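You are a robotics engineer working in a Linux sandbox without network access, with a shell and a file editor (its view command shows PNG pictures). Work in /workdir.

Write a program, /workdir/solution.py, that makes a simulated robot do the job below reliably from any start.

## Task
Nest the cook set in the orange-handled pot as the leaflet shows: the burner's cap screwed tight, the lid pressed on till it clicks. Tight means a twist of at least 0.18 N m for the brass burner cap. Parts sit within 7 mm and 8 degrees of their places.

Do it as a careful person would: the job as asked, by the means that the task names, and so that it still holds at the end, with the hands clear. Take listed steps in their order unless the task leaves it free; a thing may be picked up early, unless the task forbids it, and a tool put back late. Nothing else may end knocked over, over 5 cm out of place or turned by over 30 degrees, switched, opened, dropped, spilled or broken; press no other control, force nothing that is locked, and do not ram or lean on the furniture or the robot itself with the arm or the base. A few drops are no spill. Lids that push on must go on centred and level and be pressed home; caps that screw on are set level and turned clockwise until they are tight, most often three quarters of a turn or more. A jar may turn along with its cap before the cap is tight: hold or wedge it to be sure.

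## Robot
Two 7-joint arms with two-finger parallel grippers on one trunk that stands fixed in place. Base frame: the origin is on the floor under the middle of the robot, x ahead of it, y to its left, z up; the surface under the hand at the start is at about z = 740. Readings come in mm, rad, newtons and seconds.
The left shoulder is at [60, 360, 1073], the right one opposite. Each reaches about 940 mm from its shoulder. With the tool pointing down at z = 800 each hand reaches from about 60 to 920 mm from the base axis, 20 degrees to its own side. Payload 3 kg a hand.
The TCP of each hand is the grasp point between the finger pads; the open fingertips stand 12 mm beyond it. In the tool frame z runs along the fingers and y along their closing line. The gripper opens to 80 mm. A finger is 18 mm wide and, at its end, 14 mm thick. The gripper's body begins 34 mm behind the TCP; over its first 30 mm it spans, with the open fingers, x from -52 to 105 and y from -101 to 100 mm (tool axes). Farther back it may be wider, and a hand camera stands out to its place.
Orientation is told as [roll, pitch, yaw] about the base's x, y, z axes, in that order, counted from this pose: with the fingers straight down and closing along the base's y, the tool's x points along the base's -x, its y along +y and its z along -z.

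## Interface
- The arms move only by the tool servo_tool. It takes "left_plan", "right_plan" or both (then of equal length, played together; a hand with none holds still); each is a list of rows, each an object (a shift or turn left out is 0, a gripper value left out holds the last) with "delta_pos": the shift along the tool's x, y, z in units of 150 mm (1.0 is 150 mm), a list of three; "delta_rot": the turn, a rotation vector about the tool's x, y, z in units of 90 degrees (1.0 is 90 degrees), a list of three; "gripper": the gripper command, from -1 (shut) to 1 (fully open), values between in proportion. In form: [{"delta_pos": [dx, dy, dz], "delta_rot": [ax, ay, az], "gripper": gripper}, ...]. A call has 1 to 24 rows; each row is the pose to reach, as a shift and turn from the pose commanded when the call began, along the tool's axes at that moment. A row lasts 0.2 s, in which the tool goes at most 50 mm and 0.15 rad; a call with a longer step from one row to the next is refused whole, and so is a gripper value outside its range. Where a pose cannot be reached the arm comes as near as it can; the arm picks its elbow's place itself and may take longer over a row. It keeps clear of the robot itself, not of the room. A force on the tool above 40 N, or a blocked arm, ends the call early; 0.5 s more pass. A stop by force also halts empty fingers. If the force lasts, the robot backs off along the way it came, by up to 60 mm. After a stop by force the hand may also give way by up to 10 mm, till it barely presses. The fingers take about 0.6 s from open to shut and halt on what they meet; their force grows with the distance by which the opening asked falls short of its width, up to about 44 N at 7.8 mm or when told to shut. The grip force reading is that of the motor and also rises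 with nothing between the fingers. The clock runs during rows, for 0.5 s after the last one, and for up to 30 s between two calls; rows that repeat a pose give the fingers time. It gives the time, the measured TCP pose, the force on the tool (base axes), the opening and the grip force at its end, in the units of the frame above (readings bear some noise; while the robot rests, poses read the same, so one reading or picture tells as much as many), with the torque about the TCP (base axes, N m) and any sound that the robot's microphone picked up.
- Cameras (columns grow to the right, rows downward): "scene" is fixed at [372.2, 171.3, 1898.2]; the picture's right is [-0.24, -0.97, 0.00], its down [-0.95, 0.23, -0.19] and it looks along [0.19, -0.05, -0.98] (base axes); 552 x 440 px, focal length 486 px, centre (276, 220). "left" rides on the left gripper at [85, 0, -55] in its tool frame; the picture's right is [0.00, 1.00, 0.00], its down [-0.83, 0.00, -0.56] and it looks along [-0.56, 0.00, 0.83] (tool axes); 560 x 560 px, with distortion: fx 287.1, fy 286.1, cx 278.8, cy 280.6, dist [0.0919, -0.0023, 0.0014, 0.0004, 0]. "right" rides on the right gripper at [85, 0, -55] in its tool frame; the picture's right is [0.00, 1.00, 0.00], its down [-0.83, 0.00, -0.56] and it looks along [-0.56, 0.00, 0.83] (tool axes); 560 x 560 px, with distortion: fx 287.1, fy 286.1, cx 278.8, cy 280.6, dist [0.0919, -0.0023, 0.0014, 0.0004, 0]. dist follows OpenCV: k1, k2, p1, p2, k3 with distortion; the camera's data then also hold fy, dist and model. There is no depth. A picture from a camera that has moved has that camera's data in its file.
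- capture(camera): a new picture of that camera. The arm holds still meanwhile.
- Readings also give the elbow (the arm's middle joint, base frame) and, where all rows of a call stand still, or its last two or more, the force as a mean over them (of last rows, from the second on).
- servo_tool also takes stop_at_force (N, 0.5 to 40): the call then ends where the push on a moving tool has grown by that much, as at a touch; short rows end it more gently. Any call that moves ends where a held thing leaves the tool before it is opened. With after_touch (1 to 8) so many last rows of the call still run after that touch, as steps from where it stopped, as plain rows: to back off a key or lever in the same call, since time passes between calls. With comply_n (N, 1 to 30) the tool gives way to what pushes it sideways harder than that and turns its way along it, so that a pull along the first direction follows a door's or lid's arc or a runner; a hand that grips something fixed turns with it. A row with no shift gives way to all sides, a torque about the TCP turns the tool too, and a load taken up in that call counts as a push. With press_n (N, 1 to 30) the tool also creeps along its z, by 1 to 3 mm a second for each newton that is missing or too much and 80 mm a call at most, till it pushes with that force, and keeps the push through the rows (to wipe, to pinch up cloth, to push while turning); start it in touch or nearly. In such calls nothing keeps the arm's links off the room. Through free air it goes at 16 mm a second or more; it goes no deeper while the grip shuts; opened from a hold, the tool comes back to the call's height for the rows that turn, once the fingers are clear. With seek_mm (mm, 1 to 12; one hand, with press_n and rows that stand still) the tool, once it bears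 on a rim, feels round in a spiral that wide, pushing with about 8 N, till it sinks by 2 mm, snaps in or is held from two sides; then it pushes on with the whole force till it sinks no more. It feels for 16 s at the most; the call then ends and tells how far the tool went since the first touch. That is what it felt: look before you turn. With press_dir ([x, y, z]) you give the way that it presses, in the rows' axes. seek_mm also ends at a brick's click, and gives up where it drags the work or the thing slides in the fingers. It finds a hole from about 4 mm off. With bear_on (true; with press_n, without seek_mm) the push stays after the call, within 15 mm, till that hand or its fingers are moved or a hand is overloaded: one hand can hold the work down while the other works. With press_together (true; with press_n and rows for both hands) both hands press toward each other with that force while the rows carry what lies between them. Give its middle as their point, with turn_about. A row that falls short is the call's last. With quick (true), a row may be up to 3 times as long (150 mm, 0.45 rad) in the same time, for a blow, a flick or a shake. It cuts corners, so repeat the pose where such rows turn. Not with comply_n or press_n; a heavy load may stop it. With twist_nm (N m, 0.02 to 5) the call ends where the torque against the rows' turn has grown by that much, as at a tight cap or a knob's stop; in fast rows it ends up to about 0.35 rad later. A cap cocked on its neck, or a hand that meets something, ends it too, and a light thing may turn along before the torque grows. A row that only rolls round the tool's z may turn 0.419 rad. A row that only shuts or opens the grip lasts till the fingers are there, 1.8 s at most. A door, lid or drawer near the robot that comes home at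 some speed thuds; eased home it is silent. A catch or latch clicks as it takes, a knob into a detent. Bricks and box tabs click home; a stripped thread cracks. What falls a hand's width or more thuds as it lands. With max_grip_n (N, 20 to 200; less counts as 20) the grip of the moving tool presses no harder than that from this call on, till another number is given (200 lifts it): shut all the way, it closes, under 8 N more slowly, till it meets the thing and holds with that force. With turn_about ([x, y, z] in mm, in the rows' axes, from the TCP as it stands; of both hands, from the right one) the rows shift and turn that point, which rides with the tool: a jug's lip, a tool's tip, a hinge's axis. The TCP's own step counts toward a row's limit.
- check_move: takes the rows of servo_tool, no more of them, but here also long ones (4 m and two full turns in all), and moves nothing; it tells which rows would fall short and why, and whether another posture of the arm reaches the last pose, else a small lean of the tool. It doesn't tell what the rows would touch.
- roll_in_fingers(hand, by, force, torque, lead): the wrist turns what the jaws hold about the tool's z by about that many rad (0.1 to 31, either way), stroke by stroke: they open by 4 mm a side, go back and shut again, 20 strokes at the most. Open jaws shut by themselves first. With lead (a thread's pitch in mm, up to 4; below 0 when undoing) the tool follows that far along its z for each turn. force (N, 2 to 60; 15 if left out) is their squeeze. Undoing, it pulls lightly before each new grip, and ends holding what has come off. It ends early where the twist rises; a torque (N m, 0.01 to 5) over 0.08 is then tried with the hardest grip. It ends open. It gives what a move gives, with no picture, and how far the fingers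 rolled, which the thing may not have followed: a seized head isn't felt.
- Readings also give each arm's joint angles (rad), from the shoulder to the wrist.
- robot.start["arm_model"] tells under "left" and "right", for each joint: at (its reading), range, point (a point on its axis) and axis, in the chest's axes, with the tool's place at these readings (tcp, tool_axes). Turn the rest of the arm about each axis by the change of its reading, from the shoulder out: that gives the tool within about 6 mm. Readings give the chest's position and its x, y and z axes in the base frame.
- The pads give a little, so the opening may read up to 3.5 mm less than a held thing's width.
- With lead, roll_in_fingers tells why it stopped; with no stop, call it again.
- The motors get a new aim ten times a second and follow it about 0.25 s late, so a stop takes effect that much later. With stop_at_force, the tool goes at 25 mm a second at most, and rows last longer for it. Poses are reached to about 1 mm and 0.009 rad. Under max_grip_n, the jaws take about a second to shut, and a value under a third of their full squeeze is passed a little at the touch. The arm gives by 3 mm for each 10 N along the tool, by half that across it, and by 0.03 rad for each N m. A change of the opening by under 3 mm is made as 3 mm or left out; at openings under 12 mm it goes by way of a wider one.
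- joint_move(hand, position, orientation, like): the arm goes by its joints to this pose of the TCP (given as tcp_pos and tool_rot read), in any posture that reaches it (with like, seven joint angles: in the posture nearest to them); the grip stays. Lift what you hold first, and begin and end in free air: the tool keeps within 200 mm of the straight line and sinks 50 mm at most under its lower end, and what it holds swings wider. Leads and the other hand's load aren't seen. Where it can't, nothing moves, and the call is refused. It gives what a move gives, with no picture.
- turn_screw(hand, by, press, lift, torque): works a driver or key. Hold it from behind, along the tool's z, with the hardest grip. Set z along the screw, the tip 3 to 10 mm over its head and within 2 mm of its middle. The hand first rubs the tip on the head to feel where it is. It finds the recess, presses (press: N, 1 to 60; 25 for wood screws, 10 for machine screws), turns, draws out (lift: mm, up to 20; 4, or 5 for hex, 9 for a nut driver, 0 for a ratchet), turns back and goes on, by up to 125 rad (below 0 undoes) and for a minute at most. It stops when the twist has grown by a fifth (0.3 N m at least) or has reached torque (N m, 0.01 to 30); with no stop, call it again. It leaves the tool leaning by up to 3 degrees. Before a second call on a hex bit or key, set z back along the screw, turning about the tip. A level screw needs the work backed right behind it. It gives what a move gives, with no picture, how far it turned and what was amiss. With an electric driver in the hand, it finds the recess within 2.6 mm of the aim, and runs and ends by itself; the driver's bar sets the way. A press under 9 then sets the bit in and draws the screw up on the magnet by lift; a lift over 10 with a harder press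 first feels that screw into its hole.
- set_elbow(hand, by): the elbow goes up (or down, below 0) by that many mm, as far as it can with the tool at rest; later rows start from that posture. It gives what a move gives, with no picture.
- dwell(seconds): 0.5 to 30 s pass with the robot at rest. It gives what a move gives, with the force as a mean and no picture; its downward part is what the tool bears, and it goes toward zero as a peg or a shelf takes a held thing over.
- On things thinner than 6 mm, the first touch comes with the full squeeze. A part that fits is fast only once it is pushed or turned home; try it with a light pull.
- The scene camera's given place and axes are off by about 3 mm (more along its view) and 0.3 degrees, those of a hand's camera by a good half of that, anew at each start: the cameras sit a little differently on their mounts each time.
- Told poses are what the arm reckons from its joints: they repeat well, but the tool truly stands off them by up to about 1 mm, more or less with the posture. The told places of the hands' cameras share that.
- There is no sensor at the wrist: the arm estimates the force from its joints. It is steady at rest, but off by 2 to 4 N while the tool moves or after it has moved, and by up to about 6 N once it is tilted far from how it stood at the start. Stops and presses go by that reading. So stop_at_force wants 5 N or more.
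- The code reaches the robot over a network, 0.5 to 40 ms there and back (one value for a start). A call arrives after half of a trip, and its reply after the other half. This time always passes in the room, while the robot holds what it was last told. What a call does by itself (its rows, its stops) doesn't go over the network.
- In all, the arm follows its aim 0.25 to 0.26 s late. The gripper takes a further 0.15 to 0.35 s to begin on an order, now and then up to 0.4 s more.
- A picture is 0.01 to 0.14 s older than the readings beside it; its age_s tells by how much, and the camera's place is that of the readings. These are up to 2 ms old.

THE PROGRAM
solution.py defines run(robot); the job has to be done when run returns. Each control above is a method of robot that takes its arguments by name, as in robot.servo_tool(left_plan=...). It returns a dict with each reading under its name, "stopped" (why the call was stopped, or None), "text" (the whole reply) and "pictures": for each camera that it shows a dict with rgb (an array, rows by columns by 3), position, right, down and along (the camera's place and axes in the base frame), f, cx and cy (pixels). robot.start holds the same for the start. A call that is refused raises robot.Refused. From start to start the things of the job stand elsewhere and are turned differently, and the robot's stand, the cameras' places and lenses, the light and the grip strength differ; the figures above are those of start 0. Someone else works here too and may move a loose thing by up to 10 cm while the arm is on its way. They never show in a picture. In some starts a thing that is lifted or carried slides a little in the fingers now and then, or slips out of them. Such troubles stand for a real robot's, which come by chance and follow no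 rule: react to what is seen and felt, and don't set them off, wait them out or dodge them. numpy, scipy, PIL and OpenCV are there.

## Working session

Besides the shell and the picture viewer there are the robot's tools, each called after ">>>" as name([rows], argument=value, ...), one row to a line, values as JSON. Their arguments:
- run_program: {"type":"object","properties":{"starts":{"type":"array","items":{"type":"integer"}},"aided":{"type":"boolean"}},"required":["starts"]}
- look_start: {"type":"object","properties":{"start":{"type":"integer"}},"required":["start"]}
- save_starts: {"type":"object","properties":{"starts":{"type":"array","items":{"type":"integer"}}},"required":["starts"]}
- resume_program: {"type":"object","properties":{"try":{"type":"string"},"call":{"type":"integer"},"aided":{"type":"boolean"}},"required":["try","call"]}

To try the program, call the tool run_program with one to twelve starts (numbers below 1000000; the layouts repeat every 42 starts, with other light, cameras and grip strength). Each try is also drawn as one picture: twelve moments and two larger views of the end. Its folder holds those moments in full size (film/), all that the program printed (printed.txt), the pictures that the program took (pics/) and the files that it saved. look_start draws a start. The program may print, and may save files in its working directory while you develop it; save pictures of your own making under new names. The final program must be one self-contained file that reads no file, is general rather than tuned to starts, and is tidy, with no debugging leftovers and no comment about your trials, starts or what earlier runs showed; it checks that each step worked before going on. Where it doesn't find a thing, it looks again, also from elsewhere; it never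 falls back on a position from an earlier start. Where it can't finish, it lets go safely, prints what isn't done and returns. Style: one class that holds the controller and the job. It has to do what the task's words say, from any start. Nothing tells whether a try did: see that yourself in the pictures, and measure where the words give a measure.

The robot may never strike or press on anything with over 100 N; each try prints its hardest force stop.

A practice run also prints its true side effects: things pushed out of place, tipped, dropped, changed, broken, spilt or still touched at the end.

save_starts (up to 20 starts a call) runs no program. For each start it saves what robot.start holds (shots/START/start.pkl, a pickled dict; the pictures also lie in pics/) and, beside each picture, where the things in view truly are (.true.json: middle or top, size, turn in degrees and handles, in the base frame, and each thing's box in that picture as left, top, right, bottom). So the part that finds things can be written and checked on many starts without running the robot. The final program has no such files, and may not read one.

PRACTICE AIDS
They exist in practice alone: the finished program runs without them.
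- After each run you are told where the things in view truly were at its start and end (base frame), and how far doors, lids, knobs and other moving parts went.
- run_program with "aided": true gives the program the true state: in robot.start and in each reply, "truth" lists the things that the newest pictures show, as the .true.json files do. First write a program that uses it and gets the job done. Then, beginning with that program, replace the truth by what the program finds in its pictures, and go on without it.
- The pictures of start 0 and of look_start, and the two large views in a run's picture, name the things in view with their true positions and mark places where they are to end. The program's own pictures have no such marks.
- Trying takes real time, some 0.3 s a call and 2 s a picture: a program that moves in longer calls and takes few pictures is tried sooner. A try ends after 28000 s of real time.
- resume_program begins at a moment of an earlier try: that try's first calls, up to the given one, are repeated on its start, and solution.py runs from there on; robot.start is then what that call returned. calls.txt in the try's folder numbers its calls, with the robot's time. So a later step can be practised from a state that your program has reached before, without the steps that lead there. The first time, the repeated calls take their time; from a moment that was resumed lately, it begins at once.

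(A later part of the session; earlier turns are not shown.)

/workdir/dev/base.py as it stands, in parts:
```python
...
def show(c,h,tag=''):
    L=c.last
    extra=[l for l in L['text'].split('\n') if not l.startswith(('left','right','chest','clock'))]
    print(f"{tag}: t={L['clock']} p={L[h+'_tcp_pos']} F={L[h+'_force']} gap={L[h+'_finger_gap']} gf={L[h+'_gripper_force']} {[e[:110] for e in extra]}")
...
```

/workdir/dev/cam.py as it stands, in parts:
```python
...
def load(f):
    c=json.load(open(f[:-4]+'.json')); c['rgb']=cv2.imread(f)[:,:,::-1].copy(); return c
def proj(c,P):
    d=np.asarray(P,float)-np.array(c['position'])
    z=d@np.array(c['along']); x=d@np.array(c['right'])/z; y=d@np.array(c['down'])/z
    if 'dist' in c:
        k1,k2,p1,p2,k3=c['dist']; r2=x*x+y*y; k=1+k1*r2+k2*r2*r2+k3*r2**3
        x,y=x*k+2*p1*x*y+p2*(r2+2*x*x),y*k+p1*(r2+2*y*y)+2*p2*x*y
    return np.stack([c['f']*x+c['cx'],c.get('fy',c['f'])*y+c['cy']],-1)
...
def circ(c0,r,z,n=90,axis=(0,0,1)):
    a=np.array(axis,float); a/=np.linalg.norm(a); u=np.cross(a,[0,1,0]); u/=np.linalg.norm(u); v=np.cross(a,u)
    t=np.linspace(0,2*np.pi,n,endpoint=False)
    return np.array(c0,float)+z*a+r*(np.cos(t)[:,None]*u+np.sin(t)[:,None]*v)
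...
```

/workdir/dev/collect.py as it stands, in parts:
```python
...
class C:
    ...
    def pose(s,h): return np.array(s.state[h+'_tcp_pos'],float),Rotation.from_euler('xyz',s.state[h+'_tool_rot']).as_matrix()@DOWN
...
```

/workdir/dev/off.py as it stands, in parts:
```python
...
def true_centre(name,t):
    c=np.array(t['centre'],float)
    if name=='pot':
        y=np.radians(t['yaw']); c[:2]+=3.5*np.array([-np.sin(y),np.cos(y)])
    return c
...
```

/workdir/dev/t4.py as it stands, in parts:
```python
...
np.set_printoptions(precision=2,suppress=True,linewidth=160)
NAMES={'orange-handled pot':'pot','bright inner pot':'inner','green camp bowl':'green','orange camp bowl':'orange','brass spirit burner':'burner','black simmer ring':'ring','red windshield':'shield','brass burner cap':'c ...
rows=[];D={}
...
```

View /workdir/v/a.png

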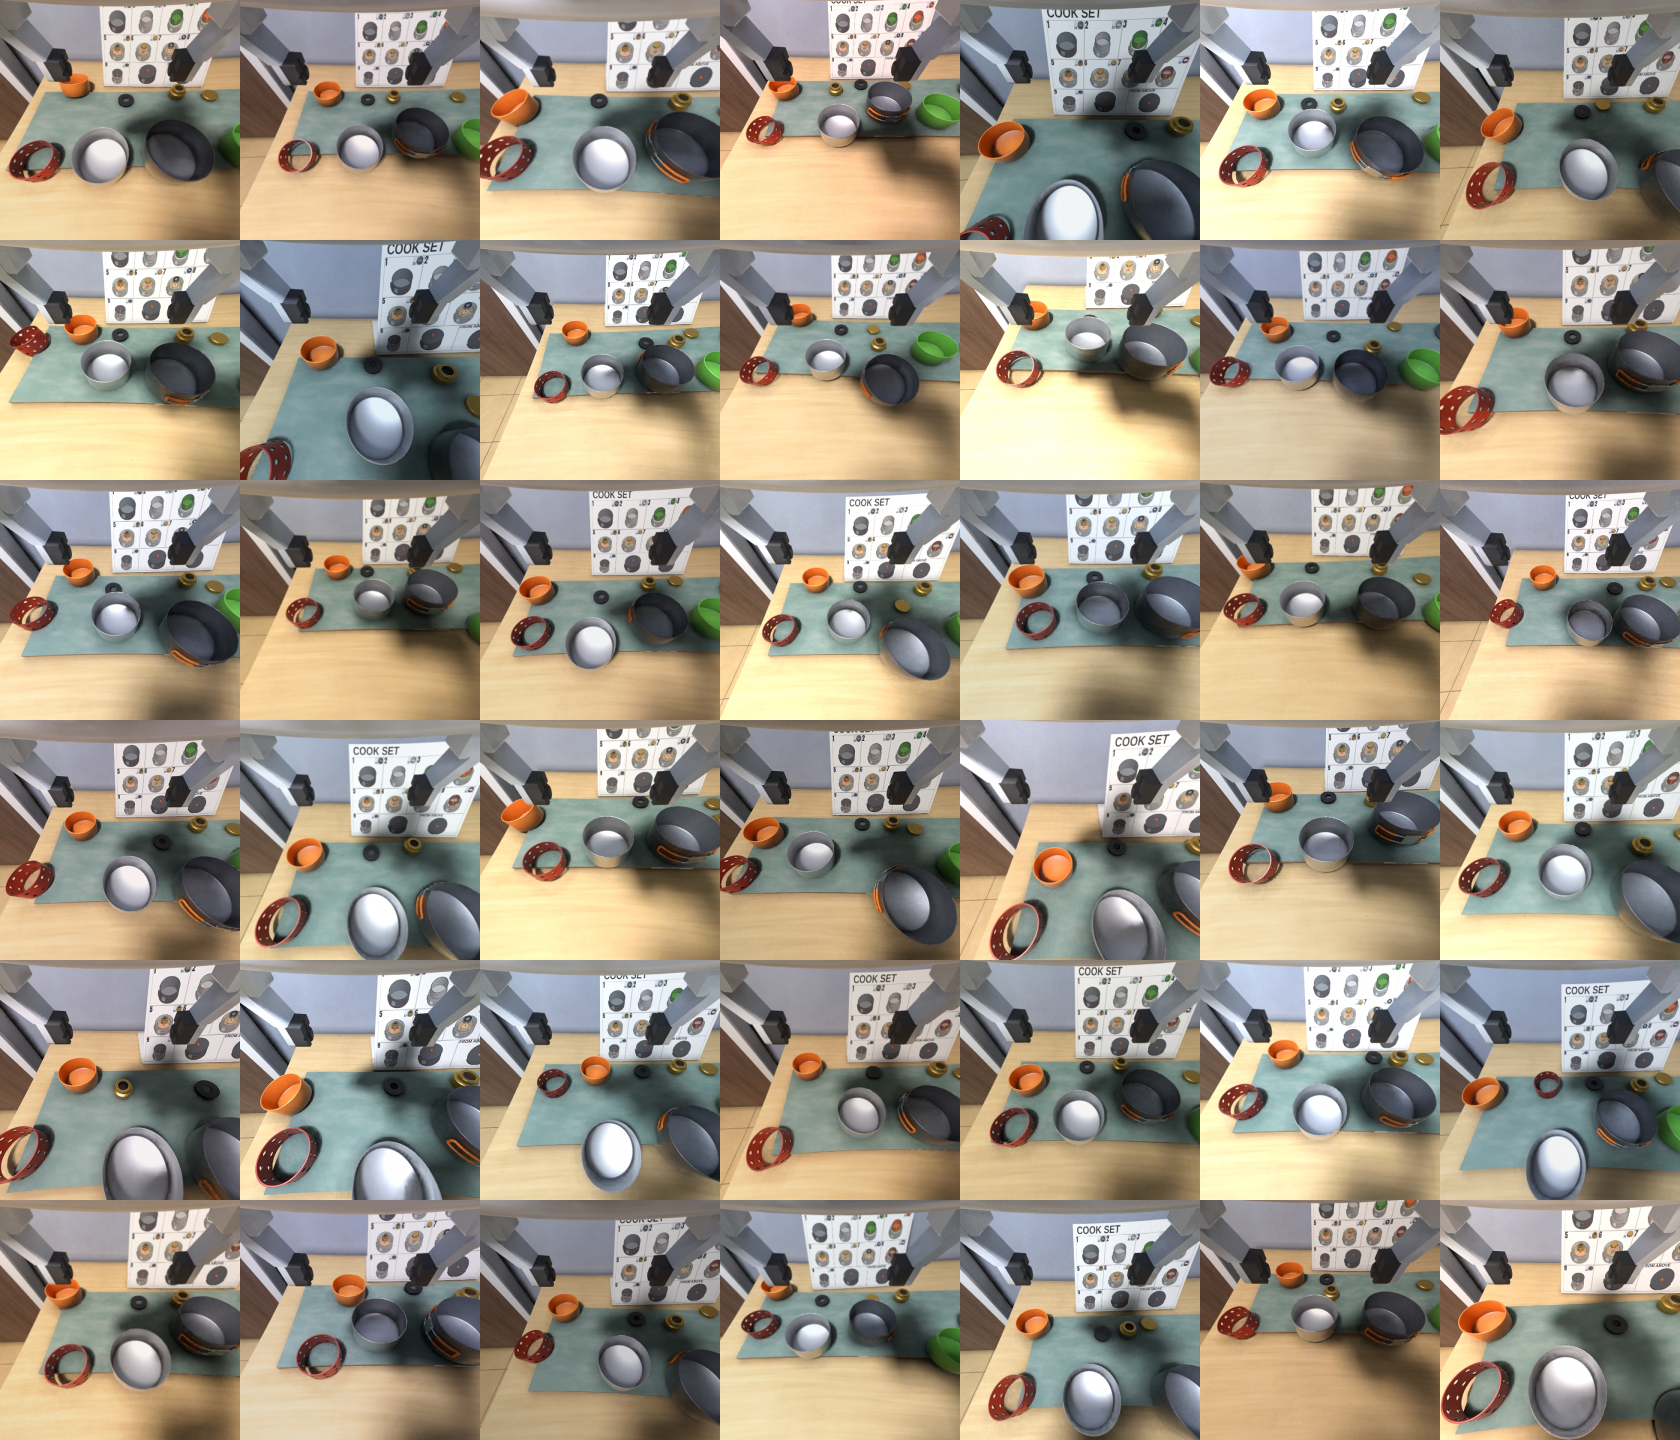

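```bash
cd /workdir/dev
cat > t5.py <<'E'
from off import *
np.set_printoptions(precision=2,suppress=True,linewidth=160)
NAMES={'orange-handled pot':'pot','bright inner pot':'inner','green camp bowl':'green','orange camp bowl':'orange','brass spirit burner':'burner','black simmer ring':'ring','red windshield':'shield','brass burner cap':'cap','cook set lid':'lid','cook set board':'board'}
PATCH={'pot':(73,55),'inner':(66,48),'green':(59,42),'orange':(52,37),'shield':(46,40),'burner':(19,38),'cap':(18,13),'ring':(22,12),'lid':(50,10),'knob':(5,28)}
S={}
def chroma(rgb): t=np.log(rgb+10.); return np.stack([t[...,0]-t[...,1],t[...,2]-t[...,1],t[...,1]],-1)
W=[]
for s in range(42):
    for h in ('left','right'):
        c=cam.load(f'/workdir/shots/{s}/pics/000_{h}.png'); rgb=cv2.GaussianBlur(c['rgb'].astype(np.float32),(0,0),1)
        T={NAMES.get(x['name']):x for x in json.load(open(f'/workdir/shots/{s}/pics/000_{h}.true.json'))['things']}
        ch=chroma(rgb); low=ch[:400]; warm=(low[...,0]>0.02)&(low[...,1]<-0.08)&(low[...,1]>-0.7)&(low[...,0]<0.45)&(rgb[:400].max(2)<250)&(rgb[:400,:,1]>70)
        w=np.median(low[warm],0); W.append(w); w=w*[1,1,0]
        def add(n,P):
            p=cam.proj(c,P); ok=(p[:,0]>5)&(p[:,0]<555)&(p[:,1]>5)&(p[:,1]<350)
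            if ok.all(): v=ch[p[:,1].astype(int),p[:,0].astype(int)]; S.setdefault(n,[]).append(np.c_[v,v-w])
        for n,(r,z) in PATCH.items():
            m='lid' if n=='knob' else n
            if m in T and not T[m]['tilt']:
                cc=true_centre(m,T[m]); add(n,cam.circ([cc[0],cc[1],755],r,z,24))
        if 'board' in T:
            b=T['board']['centre']
            for dy in (-330,-80,80,330): add('board',cam.circ([b[0]+20,b[1]+dy,755],25,0,24))
            for dy in (-330,-80,80,330): add('wood',cam.circ([b[0]-250,b[1]+dy,740],25,0,24))
print('wood',np.percentile(W,[0,10,50,90,100],axis=0).T)
im=np.full((900,1800,3),255,np.uint8)
col=dict(pot=(60,60,60),inner=(180,180,180),green=(0,200,0),orange=(0,140,255),shield=(0,0,220),burner=(0,170,170),cap=(0,220,255),ring=(0,0,0),lid=(200,0,200),knob=(255,100,255),board=(200,200,0),wood=(100,130,170))
for n,a in S.items():
    a=np.vstack(a); print(n,len(a),'u',np.percentile(a[:,3],[5,25,50,75,95]),'v',np.percentile(a[:,4],[5,25,50,75,95]),'g',np.percentile(np.exp(a[:,2])-10,[5,50,95]))
    for u,v,_,u2,v2,_ in a[::max(1,len(a)//800)]:
        cv2.circle(im,(int(350+u*330),int(200-v*330)),1,col[n],-1); cv2.circle(im,(int(1300+u2*330),int(300-v2*330)),1,col[n],-1)
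for k in np.arange(-1,1.6,.5): cv2.putText(im,'%.1f'%k,(int(1300+k*330),890),0,.4,(0,0,0)); cv2.putText(im,'%.1f'%-k,(905,int(300+k*330)),0,.4,(0,0,0))
cv2.imwrite('/workdir/v/b.png',im)
E
python3 t5.py
```

```text
wood [[ 0.07  0.11  0.15  0.19  0.24]
 [-0.33 -0.31 -0.26 -0.22 -0.18]
 [ 4.8   5.07  5.19  5.29  5.37]]
pot 624 u [-0.27 -0.21 -0.19 -0.11  0.08] v [0.01 0.19 0.35 0.37 0.39] g [22.68 48.34 87.64]
inner 816 u [-0.23 -0.18 -0.16 -0.15 -0.02] v [0.04 0.24 0.3  0.31 0.33] g [ 62.52 116.45 173.  ]
shield 528 u [0.02 0.25 0.41 0.53 0.67] v [-0.01  0.08  0.17  0.21  0.24] g [ 36.16  64.21 148.45]
cap 1200 u [0.01 0.03 0.04 0.05 0.06] v [-0.38 -0.36 -0.34 -0.32 -0.25] g [ 84.18 119.16 144.06]
ring 1104 u [-0.18 -0.16 -0.15 -0.14 -0.12] v [0.3  0.32 0.33 0.35 0.36] g [25.72 42.33 64.36]
board 4560 u [-0.32 -0.3  -0.28 -0.23 -0.16] v [0.2  0.22 0.23 0.25 0.37] g [ 38.39  96.69 180.26]
wood 1848 u [-0.13 -0.02 -0.    0.01  0.03] v [-0.04 -0.01  0.    0.02  0.05] g [ 76.65 188.28 249.  ]
green 912 u [-0.91 -0.8  -0.7  -0.53 -0.34] v [-1.02 -0.79 -0.65 -0.36 -0.2 ] g [ 65.18 122.21 191.32]
knob 864 u [0.23 0.31 0.35 0.4  0.44] v [-0.6  -0.55 -0.5  -0.42 -0.29] g [ 66.21 135.76 168.98]
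burner 1152 u [-0.07  0.01  0.02  0.04  0.05] v [-0.31 -0.28 -0.25 -0.18 -0.02] g [ 66.76 105.36 144.03]
lid 768 u [-0.2  -0.18 -0.18 -0.17 -0.16] v [0.36 0.37 0.38 0.38 0.39] g [51.08 71.85 92.39]
orange 432 u [0.16 0.3  0.4  0.61 0.84] v [-1.05 -0.73 -0.43 -0.24 -0.07] g [ 47.35  89.6  146.68]
```

View /workdir/v/b.png

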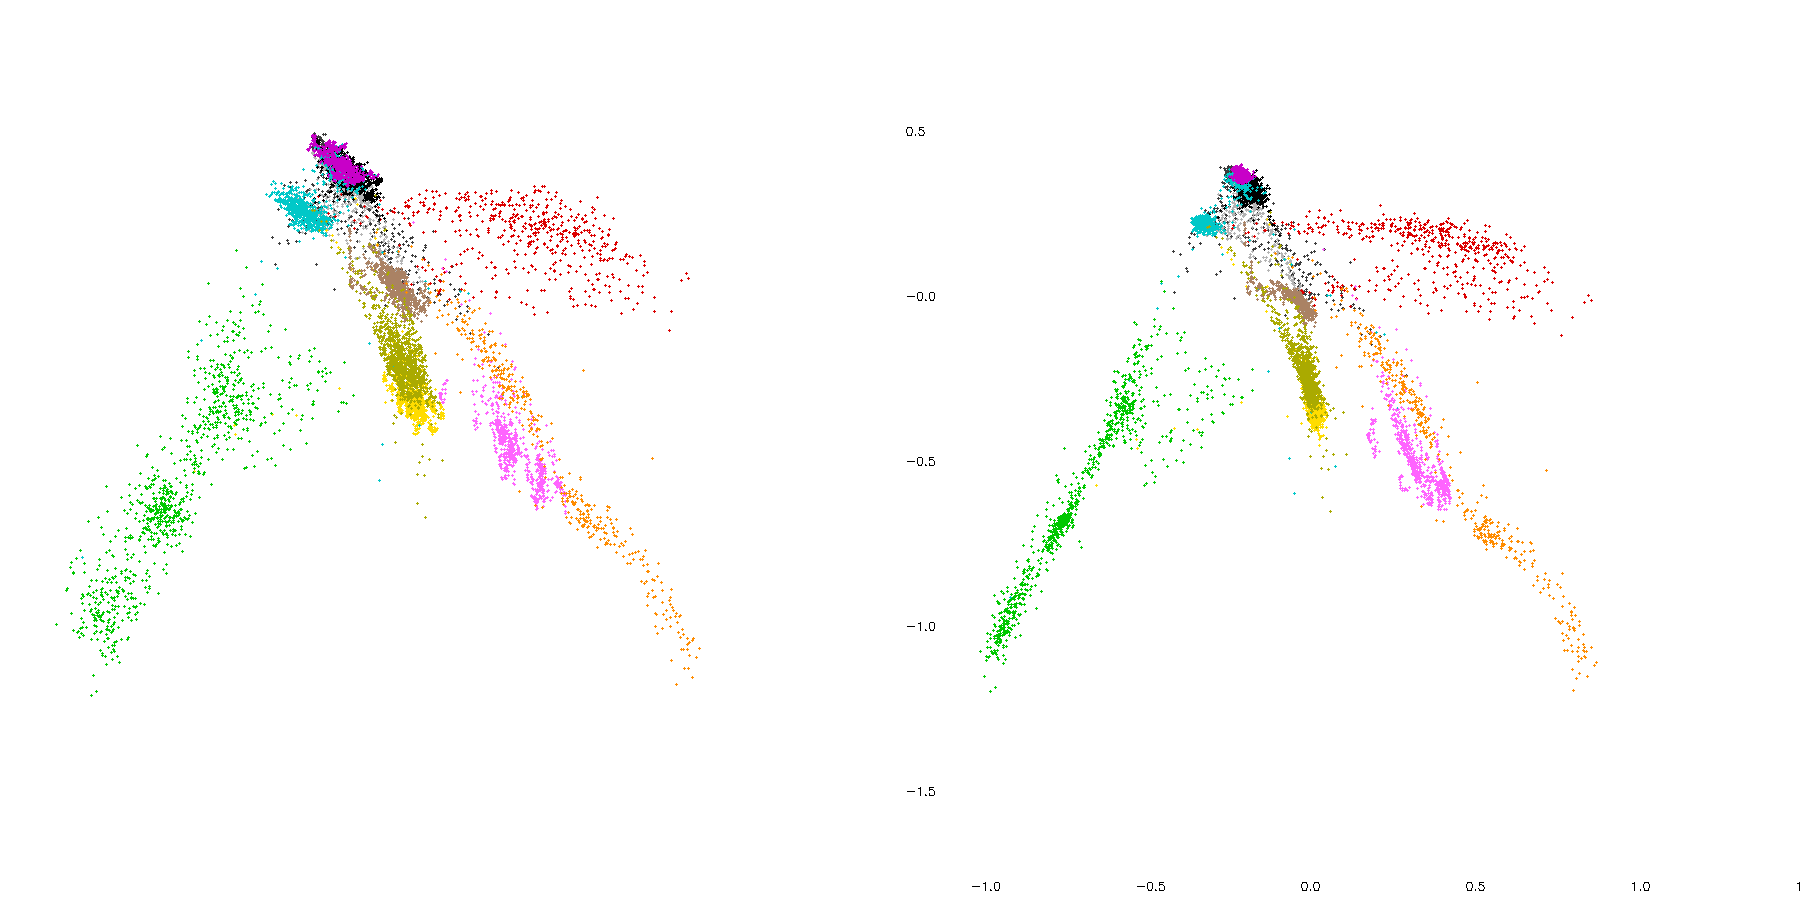

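```bash
cd /workdir; cat > src/a_head.py <<'E'
"""Nests a camping cook set in its pot, in the order of the leaflet.

Every part is round, so each is modelled as a few circles about an axis and is
located by fitting those circles to the edges in the hand cameras' pictures.
Lengths are in mm, angles in rad, all in the base frame unless said otherwise.
"""
from collections import namedtuple

import cv2
import numpy as np
from scipy.spatial.transform import Rotation

UP = np.array([0.0, 0.0, 1.0])
DOWN = np.diag([-1.0, 1.0, -1.0])       # tool axes with the fingers straight down
SIDE = {"left": 1, "right": -1}
TIP = 12.0                              # from the TCP to the fingertips
TABLE_Z, BOARD_Z = 740.0, 755.0
BOARD_HALF = np.array([150.0, 440.0])

# Colours as log(red / green) and log(blue / green), counted from the table's wood.
SHADES = (("wood", 0.0, 0.0), ("wood", -0.12, 0.02), ("teal", -0.29, 0.22), ("grey", -0.17, 0.34),
          ("grey", -0.13, 0.22), ("brass", 0.02, -0.26), ("green", -0.5, -0.3), ("orange", 0.28, -0.22),
          ("orange", 0.42, -0.55), ("red", 0.2, 0.2), ("red", 0.5, 0.1))

# Where a part is: the middle of its foot and the direction of its axis.
Pose = namedtuple("Pose", "foot axis")
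# wall:     a vessel's wall thickness (it is pinched by the wall), 0 for other parts
# width:    the gap between the fingers that hold it
# bite:     how far below its top the fingertips reach
# seat:     the height of its foot over the pot's foot when it is put in its place
# outlines: circles (radius, height, side, weight) that show as edges on the side
#           NEAR to the camera, on the FAR side, or ALL round
# patches:  circles (radius, height, colour) along which it shows that colour
Part = namedtuple("Part", "radius height wall width bite seat outlines patches")
NEAR, FAR, ALL = 1, -1, 0


def vessel(radius, height, wall, seat, colour):
    outlines = ((radius - 0.5, height - 0.5, FAR, 1.0), (radius - wall, height - 0.5, NEAR, 1.0),
                (radius - 1.2, 1.5, NEAR, 0.3))
    return Part(radius, height, wall, wall, 10.0, seat, outlines, ((radius - 2, height - 8, colour),))


# In the order of the leaflet.
PARTS = {
    "pot": vessel(75.0, 80.0, 2.3, 0.0, "grey"),
    "inner pot": vessel(68.0, 69.0, 2.3, 4.0, "grey"),
    "green bowl": vessel(60.8, 61.0, 2.8, 8.0, "green"),
    "orange bowl": vessel(53.7, 53.0, 2.7, 12.0, "orange"),
    "burner": Part(29.5, 38.0, 0.0, 45.0, 10.0, 16.0,
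                   ((22.8, 37.5, ALL, 0.7), (14.5, 38.0, ALL, 1.0), (29.4, 24.0, NEAR, 0.7),
                    (29.0, 1.0, NEAR, 0.3)), ((19.0, 38.0, "brass"),)),
    "cap": Part(27.0, 13.0, 0.0, 53.3, 9.0, 50.0,
                ((26.8, 12.3, FAR, 1.0), (26.7, 12.5, NEAR, 0.6), (26.6, 0.8, NEAR, 0.6)),
                ((20.0, 13.0, "brass"), (7.0, 13.0, "brass"))),
    "ring": Part(31.0, 12.0, 0.0, 60.7, 8.5, 48.0,
                 ((30.6, 11.5, FAR, 1.0), (11.9, 12.0, NEAR, 1.0), (11.5, 12.0, FAR, 0.5),
                  (30.5, 11.5, NEAR, 0.3), (30.9, 0.8, NEAR, 0.6)), ((22.0, 12.0, "grey"),)),
    "windshield": vessel(47.0, 48.0, 2.5, 16.0, "red"),
    "lid": Part(76.5, 28.0, 0.0, 23.0, 14.0, 75.0,
                ((76.3, 8.5, FAR, 1.0), (75.3, 7.0, NEAR, 1.0), (11.7, 27.5, FAR, 0.7),
                 (11.5, 11.0, NEAR, 0.3)), ((55.0, 10.0, "grey"), (5.0, 28.0, "orange"))),
}


def unit(vector):
    return np.asarray(vector, float) / np.linalg.norm(vector, axis=-1, keepdims=True)


def turn(rotation_vector):
    return Rotation.from_rotvec(rotation_vector).as_matrix()


def wrap(angle):
    return (angle + np.pi) % (2 * np.pi) - np.pi


def lean_of(axis):
    """The rotation vector that tips the vertical onto this axis."""
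    cross = np.cross(UP, axis)
    sine = np.linalg.norm(cross)
    return cross * (np.arctan2(sine, axis[2]) / sine) if sine > 1e-9 else np.zeros(3)


def tilt_of(pose):
    return np.linalg.norm(lean_of(pose.axis))


def attitude(yaw, lean=(0.0, 0.0, 0.0)):
    """Tool axes: fingers down, turned by yaw about the vertical, then leaned."""
    return turn(lean) @ turn(UP * yaw) @ DOWN


def spokes(axis, count):
    """Unit vectors spread evenly round an axis (or round each of several axes)."""
    first = unit(np.cross(axis, [0.05, 1.0, 0.0]))[..., None, :]
    second = np.cross(np.asarray(axis)[..., None, :], first)
    angle = np.arange(count)[:, None] * (2 * np.pi / count)
    return np.cos(angle) * first + np.sin(angle) * second


def plane(centre, half, step, height):
    """A level grid of points; its rows run along y."""
    x, y = np.meshgrid(*(c + np.arange(-h, h + step / 2, step) for c, h in zip(centre, half)), indexing="ij")
    return np.dstack([x, y, np.full_like(x, height)])


E
cat > src/v_vision.py <<'E'
    # ------------------------------------------------------------------ pictures

    @staticmethod
    def chroma(rgb):
        tone = np.log(cv2.GaussianBlur(rgb.astype(np.float32), (0, 0), 1.0) + 10.0)
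        return tone[..., ::2] - tone[..., 1:2]

    def wood_colour(self, picture):
        """The table's colour as this camera shows it, for a white balance."""
        rgb = picture["rgb"][:400]
        chroma = self.chroma(rgb)
        warm = (np.abs(chroma - [0.23, -0.39]) < [0.22, 0.31]).all(2) & (rgb.max(2) < 250) & (rgb[..., 1] > 70)
        return np.median(chroma[warm], axis=0) if warm.sum() > 500 else np.array([0.15, -0.26])

    def prepare(self, picture, hand, position, axes, opening):
        """Turns a picture into a view: edges, colour masks and what the hand leaves free."""
        view = dict(hand=hand, tool=(position, axes), eye=np.array(picture["position"], float),
                    axes=np.array([picture["right"], picture["down"], picture["along"]], float),
                    focal=np.array([picture["f"], picture.get("fy", picture["f"])]),
                    centre=np.array([picture["cx"], picture["cy"]]),
                    dist=np.array(picture.get("dist", np.zeros(5)), float),
                    tone=cv2.GaussianBlur(np.log(picture["rgb"].astype(np.float32) + 30.0), (0, 0), 0.9))
        view["edges"] = self.edge_directions(view["tone"], 0.035)
        view["soft"] = cv2.GaussianBlur(view["edges"], (0, 0), 1.8)
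        red, blue = np.moveaxis(self.chroma(picture["rgb"]) - self.wood[hand], 2, 0)
        nearest = np.argmin([(red - r) ** 2 + (blue - b) ** 2 for _, r, b in SHADES], axis=0)
        for colour, _, _ in SHADES:
            view[colour] = np.array([shade[0] == colour for shade in SHADES], np.uint8)[nearest]
        free = np.ones(nearest.shape, np.uint8)
        for side in (1, -1):
            corners = np.array([(x, side * (opening / 2 + y), z) for x in (-11, 11) for y, z in
                                ((-0.5, 13), (15, 13), (15, -6), (28, -28), (28, -36), (-0.5, -12), (9, -36))])
            cv2.fillConvexPoly(free, cv2.convexHull(
                self.project(view, position + corners @ axes.T).astype(np.int32)), 0)
        body = np.array([(22.0, y, -33.0) for y in np.linspace(-70, 70, 9)])
        free[int(self.project(view, position + body @ axes.T)[:, 1].min()):] = 0
        view["free"] = cv2.erode(free, np.ones((7, 7), np.uint8), borderValue=0)
        return view

    @staticmethod
    def edge_directions(tone, faint):
        """Per pixel (cos, sin) of twice the edge normal's angle, fading out under a faint slope."""
        dx, dy = (cv2.Sobel(tone, cv2.CV_32F, *order, scale=0.125) for order in ((1, 0), (0, 1)))
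        xx, yy, xy = (dx * dx).sum(2), (dy * dy).sum(2), (dx * dy).sum(2)
        return np.dstack([xx - yy, 2 * xy]) / (xx + yy + faint ** 2)[..., None]

    def eye(self, view, mount=None):
        """The camera's place and axes, corrected by what is known of its mount."""
        mount = self.mount[view["hand"]] if mount is None else mount
        return view["eye"] + view["tool"][1] @ mount[:3], turn(mount[3:]) @ view["axes"]

    def project(self, view, points, mount=None):
        """Pixel coordinates of points; those out of the lens's field land outside the picture."""
        eye, axes = self.eye(view, mount)
        seen = (points - eye) @ axes.T
        depth = np.maximum(seen[..., 2], 1.0)
        x, y = np.clip(seen[..., 0] / depth, -2, 2), np.clip(seen[..., 1] / depth, -2, 2)
        k1, k2, p1, p2, k3 = view["dist"]
        r2 = np.minimum(x * x + y * y, 2.5)
        gain = 1 + r2 * (k1 + r2 * (k2 + r2 * k3))
        bent = np.stack([x * gain + 2 * p1 * x * y + p2 * (r2 + 2 * x * x),
                         y * gain + 2 * p2 * x * y + p1 * (r2 + 2 * y * y)], -1)
        return bent * view["focal"] + view["centre"]

    @staticmethod
    def lookup(image, pixels):
        """The image at the nearest pixels; the border stands in for what lies outside."""
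        index = np.clip(np.rint(pixels), 0, np.array(image.shape[1::-1]) - 1).astype(int)
        return image[index[..., 1], index[..., 0]]

    @staticmethod
    def resample(image, pixels):
        return cv2.remap(image, pixels.astype(np.float32), None, cv2.INTER_LINEAR)

    @staticmethod
    def hidden(eye, points, name, pose):
        """Which points this part hides from the eye; a vessel shows what is seen through its mouth."""
        part = PARTS[name]
        low, high = (0.0, 10.0 if name == "lid" else part.height)
        start, ray = points - pose.foot, eye - points
        height, climb = start @ pose.axis, np.maximum(ray @ pose.axis, 1e-6)
        start, ray = start - height[..., None] * pose.axis, ray - climb[..., None] * pose.axis
        enter, leave = np.maximum((low - height) / climb, 0), (high - height) / climb
        nearest = np.clip(-(start * ray).sum(-1) / ((ray * ray).sum(-1) + 1e-9), enter, leave)
        miss, mouth = (np.linalg.norm(start + at[..., None] * ray, axis=-1) for at in (nearest, leave))
        through = (part.wall > 0) & (height > 0) & (mouth < part.radius - part.wall - 1.0)
        return (leave > 0) & (enter < 1) & (miss < part.radius + 1.0) & ~through

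    def circles(self, view, pose, radii, heights, count, blockers):
        """Circles about a pose's axis (one pose or many): points, pixels, sides, visibility."""
        spoke = spokes(pose.axis, count)[..., None, :, :]
        points = (pose.foot[..., None, None, :] + heights[:, None, None] * pose.axis[..., None, None, :]
                  + radii[:, None, None] * spoke)
        pixels, eye = self.project(view, points), self.eye(view)[0]
        visible = self.lookup(view["free"], pixels) > 0
        for other, where in blockers:
            visible &= ~self.hidden(eye, points, other, where)
        return points, pixels, ((eye - points) * spoke).sum(-1), visible

    def outline(self, view, name, pose, count, blockers=()):
        """A part's outlines as points, pixels, unit normals and weights."""
        radii, heights, sides, weights = np.array(PARTS[name].outlines).T
        points, pixels, facing, visible = self.circles(view, pose, radii, heights, count, blockers)
        along = np.roll(pixels, -1, -2) - np.roll(pixels, 1, -2)
        normals = along[..., ::-1] * [1, -1] / (np.linalg.norm(along, axis=-1, keepdims=True) + 1e-9)
        return points, pixels, normals, weights[:, None] * (facing * sides[:, None] >= 0) * visible

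    def edge_score(self, views, name, pose, blockers=(), field="edges", count=48):
        """From 0 to 1, how well the pictures' edges follow the part's outlines."""
        total, seen = 0.0, 0.05 * count
        for view in views:
            _, pixels, normals, weight = self.outline(view, name, pose, count, blockers)
            edge, x, y = self.lookup(view[field], pixels), normals[..., 0], normals[..., 1]
            total = total + (weight * (edge[..., 0] * (x * x - y * y) + edge[..., 1] * 2 * x * y)).sum((-1, -2))
            seen = seen + weight.sum((-1, -2))
        return total / seen

    def colour_score(self, views, name, pose, blockers=()):
        """From 0 to 1, how far the part shows its colours."""
        shares = []
        for radius, height, colour in PARTS[name].patches:
            matching, seen = 0.5, 1.0
            for view in views:
                _, pixels, _, visible = self.circles(view, pose, np.array([radius]), np.array([height]), 48, blockers)
                matching += self.lookup(view[colour], pixels)[visible].sum()
                seen += visible.sum()
            shares.append(matching / seen)
        return min(shares)

    def score(self, views, name, pose, blockers=()):
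        colour = self.colour_score(views, name, pose, blockers)
        return self.edge_score(views, name, pose, blockers) * min(1.0, 0.2 + 2 * colour)

    def find_edges(self, view, pixels, normals, reach):
        """Along each normal the offset of the likeliest edge within reach, and its strength."""
        offsets = np.arange(-np.ceil(2 * reach) - 2, np.ceil(2 * reach) + 3) * 0.5
        tone = self.resample(view["tone"], pixels[:, None] + offsets[:, None] * normals[:, None])
        slope = np.linalg.norm(tone[:, 2:] - tone[:, :-2], axis=-1)
        before, here, after, offsets = slope[:, :-2], slope[:, 1:-1], slope[:, 2:], offsets[2:-2]
        strength = here ** 2 / (here ** 2 + 0.04 ** 2) * ((here >= before) & (here > after))
        best = np.argmax(strength * here ** 0.3 * np.exp(-1.5 * (offsets / reach) ** 2), axis=1)
        pick = np.arange(len(best)), best
        bend = np.minimum(before[pick] - 2 * here[pick] + after[pick], -1e-9)
        return offsets[best] + 0.25 * np.clip((before[pick] - after[pick]) / bend, -1, 1), strength[pick]

    def fit(self, views, name, pose, blockers=(), settled=False, calibrate=None, reaches=(6, 4, 3, 2, 1.5, 1.5)):
        """Moves a pose till the outlines lie on the pictures' edges.

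        A settled part keeps its height and its lean. calibrate names a hand whose
        camera mount is to be found along with the pose.
        """
        across = spokes(pose.axis, 4)[:2]
        middle = pose.foot + pose.axis * PARTS[name].outlines[0][1]
        spread = np.array([10.0, 10.0] + ([0.01, 1e-4, 1e-4] if settled else [5.0, 0.1, 0.1])
                          + ([1.5] * 3 + [0.002] * 3 if calibrate else []))
        tiny = np.array([0.1] * 3 + [1e-3] * 2 + [0.1] * 3 + [1e-3] * 3)
        change = np.zeros(len(spread))

        def posed(values):
            spin = turn(values[3:5] @ across)
            return Pose(middle + values[:3] + spin @ (pose.foot - middle), spin @ pose.axis)

        for reach in reaches:
            now, rows, misses, weights = posed(change), [], [], []
            for view in views:
                points, pixels, normals, weight = self.outline(view, name, now, 96, blockers)
                use = weight > 0
                if not use.any():
                    continue
                points, pixels, normals = points[use], pixels[use], normals[use]
                miss, strength = self.find_edges(view, pixels, normals, reach)
                arm = points - middle - change[:3]
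                moved = [self.project(view, points + step) for step in np.eye(3) * tiny[0]]
                moved += [self.project(view, points + np.cross(way * tiny[3], arm)) for way in across]
                if calibrate:
                    moved += [self.project(view, points, self.mount[calibrate] + step) for step in np.diag(tiny[5:])]
                rows.append(((np.array(moved) - pixels) * normals).sum(-1).T / tiny[:len(change)])
                misses.append(miss)
                weights.append(weight[use] * strength)
            if not rows:
                break
            rows, misses, weights = np.vstack(rows), np.concatenate(misses), np.concatenate(weights)
            step = np.zeros(len(change))
            for scale in (reach, 0.6 * reach, 0.4 * reach):
                trust = 0.5 * weights / (1 + ((misses - rows @ step) / scale) ** 2) ** 2
                step = np.linalg.solve(rows.T @ (rows * trust[:, None]) + np.diag(spread ** -2),
                                       rows.T @ (trust * misses) - change / spread ** 2)
            change += step
            if calibrate:
                self.mount[calibrate] = self.mount[calibrate] + step[5:]
        return posed(change)

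    def refine(self, views, name, guesses, blockers=(), settled=False, span=8.0):
        """The best fit near any of the guessed poses, and its score."""
        shifts = plane((0, 0), (span, span), span / 4, 0.0).reshape(-1, 3)
        tried = Pose(np.array([guess.foot for guess in guesses])[:, None] + shifts,
                     np.array([guess.axis for guess in guesses])[:, None])
        scores = self.edge_score(views, name, tried, blockers, "soft", 24)
        fits = [self.fit(views, name, Pose(tried.foot[k, scores[k].argmax()], tried.axis[k, 0]), blockers, settled)
                for k in np.argsort(-scores.max(1))[:2]]
        return max(((pose, self.score(views, name, pose, blockers)) for pose in fits), key=lambda found: found[1])

    def candidates(self, views, name, grid):
        """Points of a level grid, 2 mm apart, round which the part's main circle and colour show."""
        part = PARTS[name]
        radius = part.outlines[0][0]
        y, x, _ = np.moveaxis(plane((0, 0), [2 * int(radius / 2 + 4)] * 2, 2.0, 0.0), 2, 0)
        distance, angle = np.hypot(x, y), 2 * np.arctan2(y, x)
        band = np.exp(-0.5 * ((distance - radius) / (1.5 + radius / 40)) ** 2)
        disc = (distance < radius) * 1.0

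        def spread(image, kernel):
            return cv2.filter2D(image.astype(np.float32), -1, kernel, borderType=cv2.BORDER_CONSTANT)

        edges, colour, seen = 0.0, 0.0, 0.0
        for view in views:
            pixels = self.project(view, grid)
            free = self.lookup(view["free"], pixels).astype(np.float32)
            edges = edges + free[..., None] * self.edge_directions(self.resample(view["tone"], pixels), 0.06)
            colour = colour + free * self.lookup(view[part.patches[0][2]], pixels)
            seen = seen + free
        roundness = spread(edges[..., 0], band * np.cos(angle)) + spread(edges[..., 1], band * np.sin(angle))
        roundness /= spread(seen, band) + 0.3 * band.sum()
        merit = roundness * np.minimum(0.03 + spread(colour, disc) / (spread(seen, disc) + 1.0), 0.4)
        peaks = np.argwhere(merit == cv2.dilate(merit, np.ones((15, 15))))
        peaks = peaks[np.argsort(-merit[tuple(peaks.T)])[:4]]
        return grid[tuple(peaks.T)]

    def search(self, views, name, centre, half):
        """The likeliest pose of a part on the board, on the table or tipped over the board's edge."""
        part = PARTS[name]
        height, found = part.outlines[0][1], []
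        tip = np.arctan2(BOARD_Z - TABLE_Z, 1.3 * part.radius)
        stances = [(BOARD_Z, UP), (TABLE_Z, UP)] + [
            (TABLE_Z + part.radius * np.sin(tip), turn(tip * way) @ UP) for way in spokes(UP, 8)]
        for point in self.candidates(views, name, plane(centre, half, 2.0, BOARD_Z + height)):
            near = [view for view in views if self.lookup(view["free"], self.project(view, point))] or views
            guesses = [Pose(np.append((point - height * axis)[:2], z), axis) for z, axis in stances]
            found.append(self.refine(near, name, guesses, span=12.0))
        return max(found, key=lambda candidate: candidate[1])

    def find_board(self, views):
        """The board's middle and its axes (away from the robot, to the left)."""
        grid = plane((700, 0), (400, 720), 3.0, BOARD_Z)
        teal = wood = 0
        for view in views:
            pixels = self.project(view, grid)
            teal = teal + self.lookup(view["teal"] * view["free"], pixels)
            wood = wood + self.lookup(view["wood"] * view["free"], pixels)
        mask = cv2.morphologyEx((teal > wood).astype(np.uint8), cv2.MORPH_OPEN, np.ones((9, 9)))
        count, labels, stats, _ = cv2.connectedComponentsWithStats(mask)
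        large = [k for k in range(1, count) if stats[k, cv2.CC_STAT_AREA] > 600]
        if not large:
            return None
        middle, size, degrees = cv2.minAreaRect(grid[np.isin(labels, large)][:, :2].astype(np.float32))
        if np.abs(np.sort(size) - 2 * BOARD_HALF).max() > 60:
            return None
        return np.array(middle), turn(UP * np.radians((degrees + 45) % 90 - 45))[:2, :2]

E
cat > dev/off.py <<'E'
import sys, glob, json, os, types, time
import numpy as np, cv2
sys.path.insert(0,'/workdir/dev')
import cam
np.set_printoptions(precision=2,suppress=True,linewidth=170)
def module(files=None):
    src=open('/workdir/src/a_head.py').read()
    if os.path.exists('/workdir/src/b_class.py'): src+=open('/workdir/src/b_class.py').read()
    else: src+='class CookSet:\n'
    for f in sorted(glob.glob('/workdir/src/[c-y]_*.py')): src+=open(f).read()
    m=types.ModuleType('m'); exec(compile(src,'src','exec'),m.__dict__); return m
M=module()
LONG={'inner':'inner pot','green':'green bowl','orange':'orange bowl','shield':'windshield'}
NAMES={'orange-handled pot':'pot','bright inner pot':'inner pot','green camp bowl':'green bowl','orange camp bowl':'orange bowl','brass spirit burner':'burner','black simmer ring':'ring','red windshield':'windshield','brass burner cap':'cap','cook set lid':'lid','cook set board':'board'}
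def blank(d=None):
    j=M.CookSet.__new__(M.CookSet); j.mount={'left':np.zeros(6),'right':np.zeros(6)}; j.where={}; j.board=None
    if d: j.wood={h:j.wood_colour(cam.load(f'{d}/pics/000_{h}.png')) for h in ('left','right')}
    return j
def prep(j,f,hand,p=None,R=None,gap=80):
    c=cam.load(f)
    if R is None:
        A=np.array([[0,1,0],[-0.829,0,-0.559],[-0.559,0,0.829]]); U,_,V=np.linalg.svd(np.array([c['right'],c['down'],c['along']]).T@A); R=U@V; p=np.array(c['position'])-R@[85,0,-55]
    v=j.prepare(c,hand,np.array(p),np.array(R),gap); v['rgb']=c['rgb']; return v
def dataset(d,j):
    log=json.load(open(d+'/log.json')); fs=sorted(glob.glob(d+'/pics/*.png'))[3:]
    assert len(log)==len(fs)
    T={}
    for e,f in zip(log,fs):
        e['tag']=LONG.get(e['tag'],e['tag']); e['truth']={LONG.get(k,k):v for k,v in e['truth'].items()}
        e['file']=f; e['view']=prep(j,f,e['hand'],e['p'],e['R'],e['gap']); T.update(e['truth'])
    return log,T
def true_centre(name,t):
    c=np.array(t['centre'],float)
    if name=='pot':
        y=np.radians(t['yaw']); c[:2]+=3.5*np.array([-np.sin(y),np.cos(y)])
    return c
def centre(name,pose): return pose.foot+pose.axis*M.PARTS[name].height/2
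def tilt(pose): return np.degrees(np.arccos(min(1,pose.axis[2])))
def draw(j,view,name,pose,S=420,blockers=()):
    pts,px,n,w=j.outline(view,name,pose,72,blockers)
    A=px.reshape(-1,2).clip(0,560); m=(A.min(0)+A.max(0))/2; k=S/((A.max(0)-A.min(0)).max()*1.2)
    Mx=np.array([[-k,0,S/2+k*m[0]],[0,-k,S/2+k*m[1]]])
    im=cv2.warpAffine(view['rgb'][:,:,::-1].copy(),Mx,(S,S),flags=cv2.INTER_CUBIC).clip(0,255).astype(np.uint8).copy()
    for i in range(len(px)):
        for (x,y),ww in zip(px[i]@Mx[:,:2].T+Mx[:,2],w[i]):
            if ww>0: cv2.circle(im,(int(x*16),int(y*16)),13,[(255,0,255),(255,255,0),(0,0,255),(255,0,0),(0,255,0),(255,255,255)][i%6],-1,cv2.LINE_AA,4)
    return im
def sheet(ims,cols,f='/workdir/v/a.png'):
    ims=list(ims)
    while len(ims)%cols: ims.append(np.zeros_like(ims[0]))
    cv2.imwrite(f,np.vstack([np.hstack(ims[i:i+cols]) for i in range(0,len(ims),cols)]))
DIRS=sorted(glob.glob('/workdir/runs/017_start*'))
E
cat > dev/t6.py <<'E'
from off import *
for d in DIRS:
    j=blank(d); log,T=dataset(d,j); T0={}
    vs=[e['view'] for e in log if e['tag']=='survey']
    for e in log[:6]: T0.update(e['truth'])
    b=j.find_board(vs); t=time.time()
    print(d[-7:],'board',b and (b[0]-T0['board']['centre'][:2],np.degrees(np.arctan2(b[1][1,0],b[1][0,0]))-T0['board']['yaw']-90))
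    for n in M.PARTS:
        p,s=j.search(vs,n,(680,0),(340,640))
        print('   %-12s %.2f col %.2f'%(n,s,j.colour_score(vs,n,p)),centre(n,p)-true_centre(n,T0[n]),'tilt %.1f/%d'%(tilt(p),T0[n]['tilt']))
    print('   t',time.time()-t)
E
cd dev; python3 t6.py
```

```text
_start0 board (array([-0.95, -1.2 ]), np.float64(-0.545281171798706))
   pot          0.78 col 0.99 [ 0.3  -0.25  0.56] tilt 0.9/0
   inner pot    0.82 col 0.92 [-0.17 -0.95 -1.37] tilt 1.2/0
   green bowl   0.91 col 1.00 [-0.44 -0.52 -2.55] tilt 0.6/0
   orange bowl  0.85 col 0.98 [-0.89 -0.96 -1.39] tilt 14.6/16
   burner       0.85 col 1.00 [-0.39  0.03 -0.28] tilt 1.3/0
   cap          0.88 col 1.00 [-0.41 -0.06  0.47] tilt 1.1/0
   ring         0.82 col 1.00 [-0.06 -0.38  0.05] tilt 1.3/0
   windshield   0.86 col 0.86 [ 0.41 -0.04 -5.46] tilt 4.3/0
   lid          0.78 col 1.00 [-0.79  0.68 -0.72] tilt 0.5/0
   t 8.007022380828857
start10 board (array([-0.53, -1.64]), np.float64(-0.353302001953125))
   pot          0.75 col 0.92 [ 1.45 -1.82 -4.1 ] tilt 9.7/9
   inner pot    0.71 col 0.83 [ 3.06 -0.74 -6.84] tilt 4.3/0
   green bowl   0.89 col 1.00 [ 2.08 -3.15 -6.4 ] tilt 1.0/0
   orange bowl  0.90 col 0.99 [ 0.72 -0.2  -4.76] tilt 2.6/0
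   burner       0.87 col 0.95 [ 3.5  -2.57 -4.82] tilt 2.6/0
   cap          0.88 col 1.00 [ 2.38 -2.39 -4.67] tilt 1.9/0
   ring         0.78 col 1.00 [-0.16 -0.63 -1.54] tilt 0.9/0
   windshield   0.87 col 0.76 [ 1.14  1.8  -6.6 ] tilt 9.1/14
   lid          0.81 col 1.00 [ 1.26 -3.06 -2.01] tilt 0.5/0
   t 7.292073011398315
start17 board (array([-0.5, -2. ]), np.float64(0.0))
   pot          0.75 col 1.00 [ 2.41 -0.9  -2.38] tilt 1.0/0
   inner pot    0.79 col 0.93 [ 2.52 -1.48 -1.52] tilt 2.3/0
   green bowl   0.83 col 0.98 [-0.79 -3.2  -4.25] tilt 1.5/0
   orange bowl  0.89 col 0.98 [ 2.04 -0.95 -3.79] tilt 3.3/0
   burner       0.76 col 0.98 [-1.45 -1.64 -3.03] tilt 2.3/0
   cap          0.83 col 0.94 [ 2.32 -0.59 -2.32] tilt 9.7/0
   ring         0.70 col 1.00 [ 2.53 -1.22 -1.8 ] tilt 1.3/0
   windshield   0.91 col 0.95 [ 1.7  -1.51 -3.31] tilt 2.0/0
   lid          0.84 col 1.00 [-0.86 -1.5  -2.44] tilt 10.6/11
   t 7.053237199783325
start24 board None
   pot          0.76 col 0.89 [-2.17 -0.31 -7.36] tilt 6.5/11
   inner pot    0.76 col 0.93 [-1.03  2.43 -2.94] tilt 0.8/0
   green bowl   0.86 col 1.00 [ 0.04 -2.04 -7.68] tilt 0.8/0
   orange bowl  0.90 col 1.00 [-0.2   2.39 -3.41] tilt 1.9/0
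   burner       0.85 col 1.00 [ 1.71 -1.71 -6.07] tilt 1.8/0
   cap          0.86 col 1.00 [-1.23 -2.18 -4.24] tilt 0.2/0
   ring         0.81 col 1.00 [ 1.7  -0.82 -6.04] tilt 0.8/0
   windshield   0.88 col 0.97 [ 0.15  2.19 -2.69] tilt 2.3/0
   lid          0.86 col 1.00 [-1.71 -2.47 -4.8 ] tilt 12.3/13
   t 7.775323867797852
_start3 board None
   pot          0.77 col 0.84 [ 1.09 -2.68 -0.32] tilt 1.6/0
   inner pot    0.77 col 0.86 [ 0.43 -3.83  2.06] tilt 2.4/0
   green bowl   0.90 col 1.00 [ 1.26 -4.16 -1.05] tilt 1.3/0
   orange bowl  0.89 col 0.98 [ 1.32 -3.33 -1.23] tilt 1.4/0
   burner       0.90 col 0.99 [ 0.73 -3.86  1.12] tilt 0.6/0
   cap          0.80 col 1.00 [ 0.68 -4.02  1.43] tilt 0.5/0
   ring         0.76 col 1.00 [ 0.42 -3.82  1.37] tilt 0.5/0
   windshield   0.82 col 0.75 [ 0.88 -2.92  0.83] tilt 11.0/13
   lid          0.86 col 1.00 [ 0.85 -2.57  1.65] tilt 0.4/0
   t 7.857275009155273
start30 board (array([ 0.94, -0.5 ]), np.float64(0.2137892246246338))
   pot          0.78 col 0.93 [ 2.09  0.54 -3.4 ] tilt 1.4/0
   inner pot    0.80 col 0.84 [ 1.84  1.44 -3.42] tilt 10.9/12
   green bowl   0.87 col 1.00 [ 2.81 -1.04 -5.67] tilt 1.0/0
   orange bowl  0.89 col 1.00 [ 2.81  2.4  -4.78] tilt 2.1/0
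   burner       0.83 col 0.95 [ 5.41 -1.1  -5.07] tilt 2.7/0
   cap          0.86 col 1.00 [ 3.33  1.08 -2.93] tilt 1.5/0
   ring         0.82 col 1.00 [ 3.    1.75 -2.77] tilt 1.2/0
   windshield   0.93 col 0.96 [ 0.71  2.45 -3.36] tilt 1.7/0
   lid          0.84 col 1.00 [ 2.01 -0.02 -0.69] tilt 0.2/0
   t 7.615526914596558
start41 board (array([-5.07, -3.29]), np.float64(-0.08916258811950684))
   pot          0.84 col 0.58 [-0.41 -2.94  0.37] tilt 7.9/9
   inner pot    0.72 col 0.96 [-1.77 -1.61 -3.14] tilt 3.8/0
   green bowl   0.91 col 1.00 [-0.79 -3.38 -3.1 ] tilt 2.0/0
   orange bowl  0.91 col 0.98 [-1.79 -0.95 -3.26] tilt 1.7/0
   burner       0.88 col 1.00 [ 0.   -3.21 -2.28] tilt 1.3/0
   cap          0.89 col 1.00 [-0.99 -3.58 -0.36] tilt 2.7/0
   ring         0.82 col 1.00 [-0.4  -2.98 -1.56] tilt 1.0/0
   windshield   0.89 col 0.94 [-2.5  -1.86 -1.84] tilt 1.1/0
   lid          0.81 col 0.99 [-1.63 -2.29 -0.52] tilt 0.5/0
   t 7.181051254272461
_start8 board (array([-3.5,  3. ]), np.float64(0.0))
   pot          0.66 col 0.84 [-5.73 -0.52 -1.18] tilt 7.5/0
   inner pot    0.77 col 0.94 [-2.34  0.38  2.54] tilt 2.8/0
   green bowl   0.92 col 1.00 [ 0.96  3.22 -5.33] tilt 11.4/14
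   orange bowl  0.90 col 1.00 [-3.72  0.46  0.19] tilt 0.6/0
   burner       0.89 col 1.00 [-2.7  -0.64 -0.27] tilt 1.0/0
   cap          0.89 col 1.00 [-2.75  1.16  0.4 ] tilt 2.0/0
   ring         0.75 col 1.00 [-1.86 -0.63 -0.55] tilt 0.5/0
   windshield   0.89 col 0.84 [-2.27 -0.27  1.21] tilt 13.9/15
   lid          0.79 col 1.00 [-1.56  3.92 -5.54] tilt 0.3/0
   t 6.895752906799316
```

```bash
cd /workdir/dev; cat > t7.py <<'E'
from off import *
ims=[]
for d in DIRS:
    j=blank(d); log,T=dataset(d,j)
    vs=[e['view'] for e in log if e['tag']=='survey']
    grid=M.plane((700,0),(400,720),3.,755.); teal=wood=0
    for view in vs:
        px=j.project(view,grid); teal=teal+j.lookup(view['teal']*view['free'],px); wood=wood+j.lookup(view['wood']*view['free'],px)
    ims.append(np.dstack([teal*60,(teal>wood)*120,wood*60]).clip(0,255).astype(np.uint8)[::-1,::-1]); print(j.wood)
sheet(ims,3)
E
python3 t7.py
```

```text
{'left': array([ 0.17, -0.29], dtype=float32), 'right': array([ 0.2, -0.3], dtype=float32)}
{'left': array([ 0.16, -0.27], dtype=float32), 'right': array([ 0.15, -0.26], dtype=float32)}
{'left': array([ 0.16, -0.28], dtype=float32), 'right': array([ 0.17, -0.3 ], dtype=float32)}
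{'left': array([ 0.16, -0.28], dtype=float32), 'right': array([ 0.17, -0.29], dtype=float32)}
{'left': array([ 0.23, -0.28], dtype=float32), 'right': array([ 0.15, -0.24], dtype=float32)}
{'left': array([ 0.11, -0.23], dtype=float32), 'right': array([ 0.12, -0.23], dtype=float32)}
{'left': array([ 0.2, -0.3], dtype=float32), 'right': array([ 0.15, -0.28], dtype=float32)}
{'left': array([ 0.09, -0.2 ], dtype=float32), 'right': array([ 0.12, -0.22], dtype=float32)}
```

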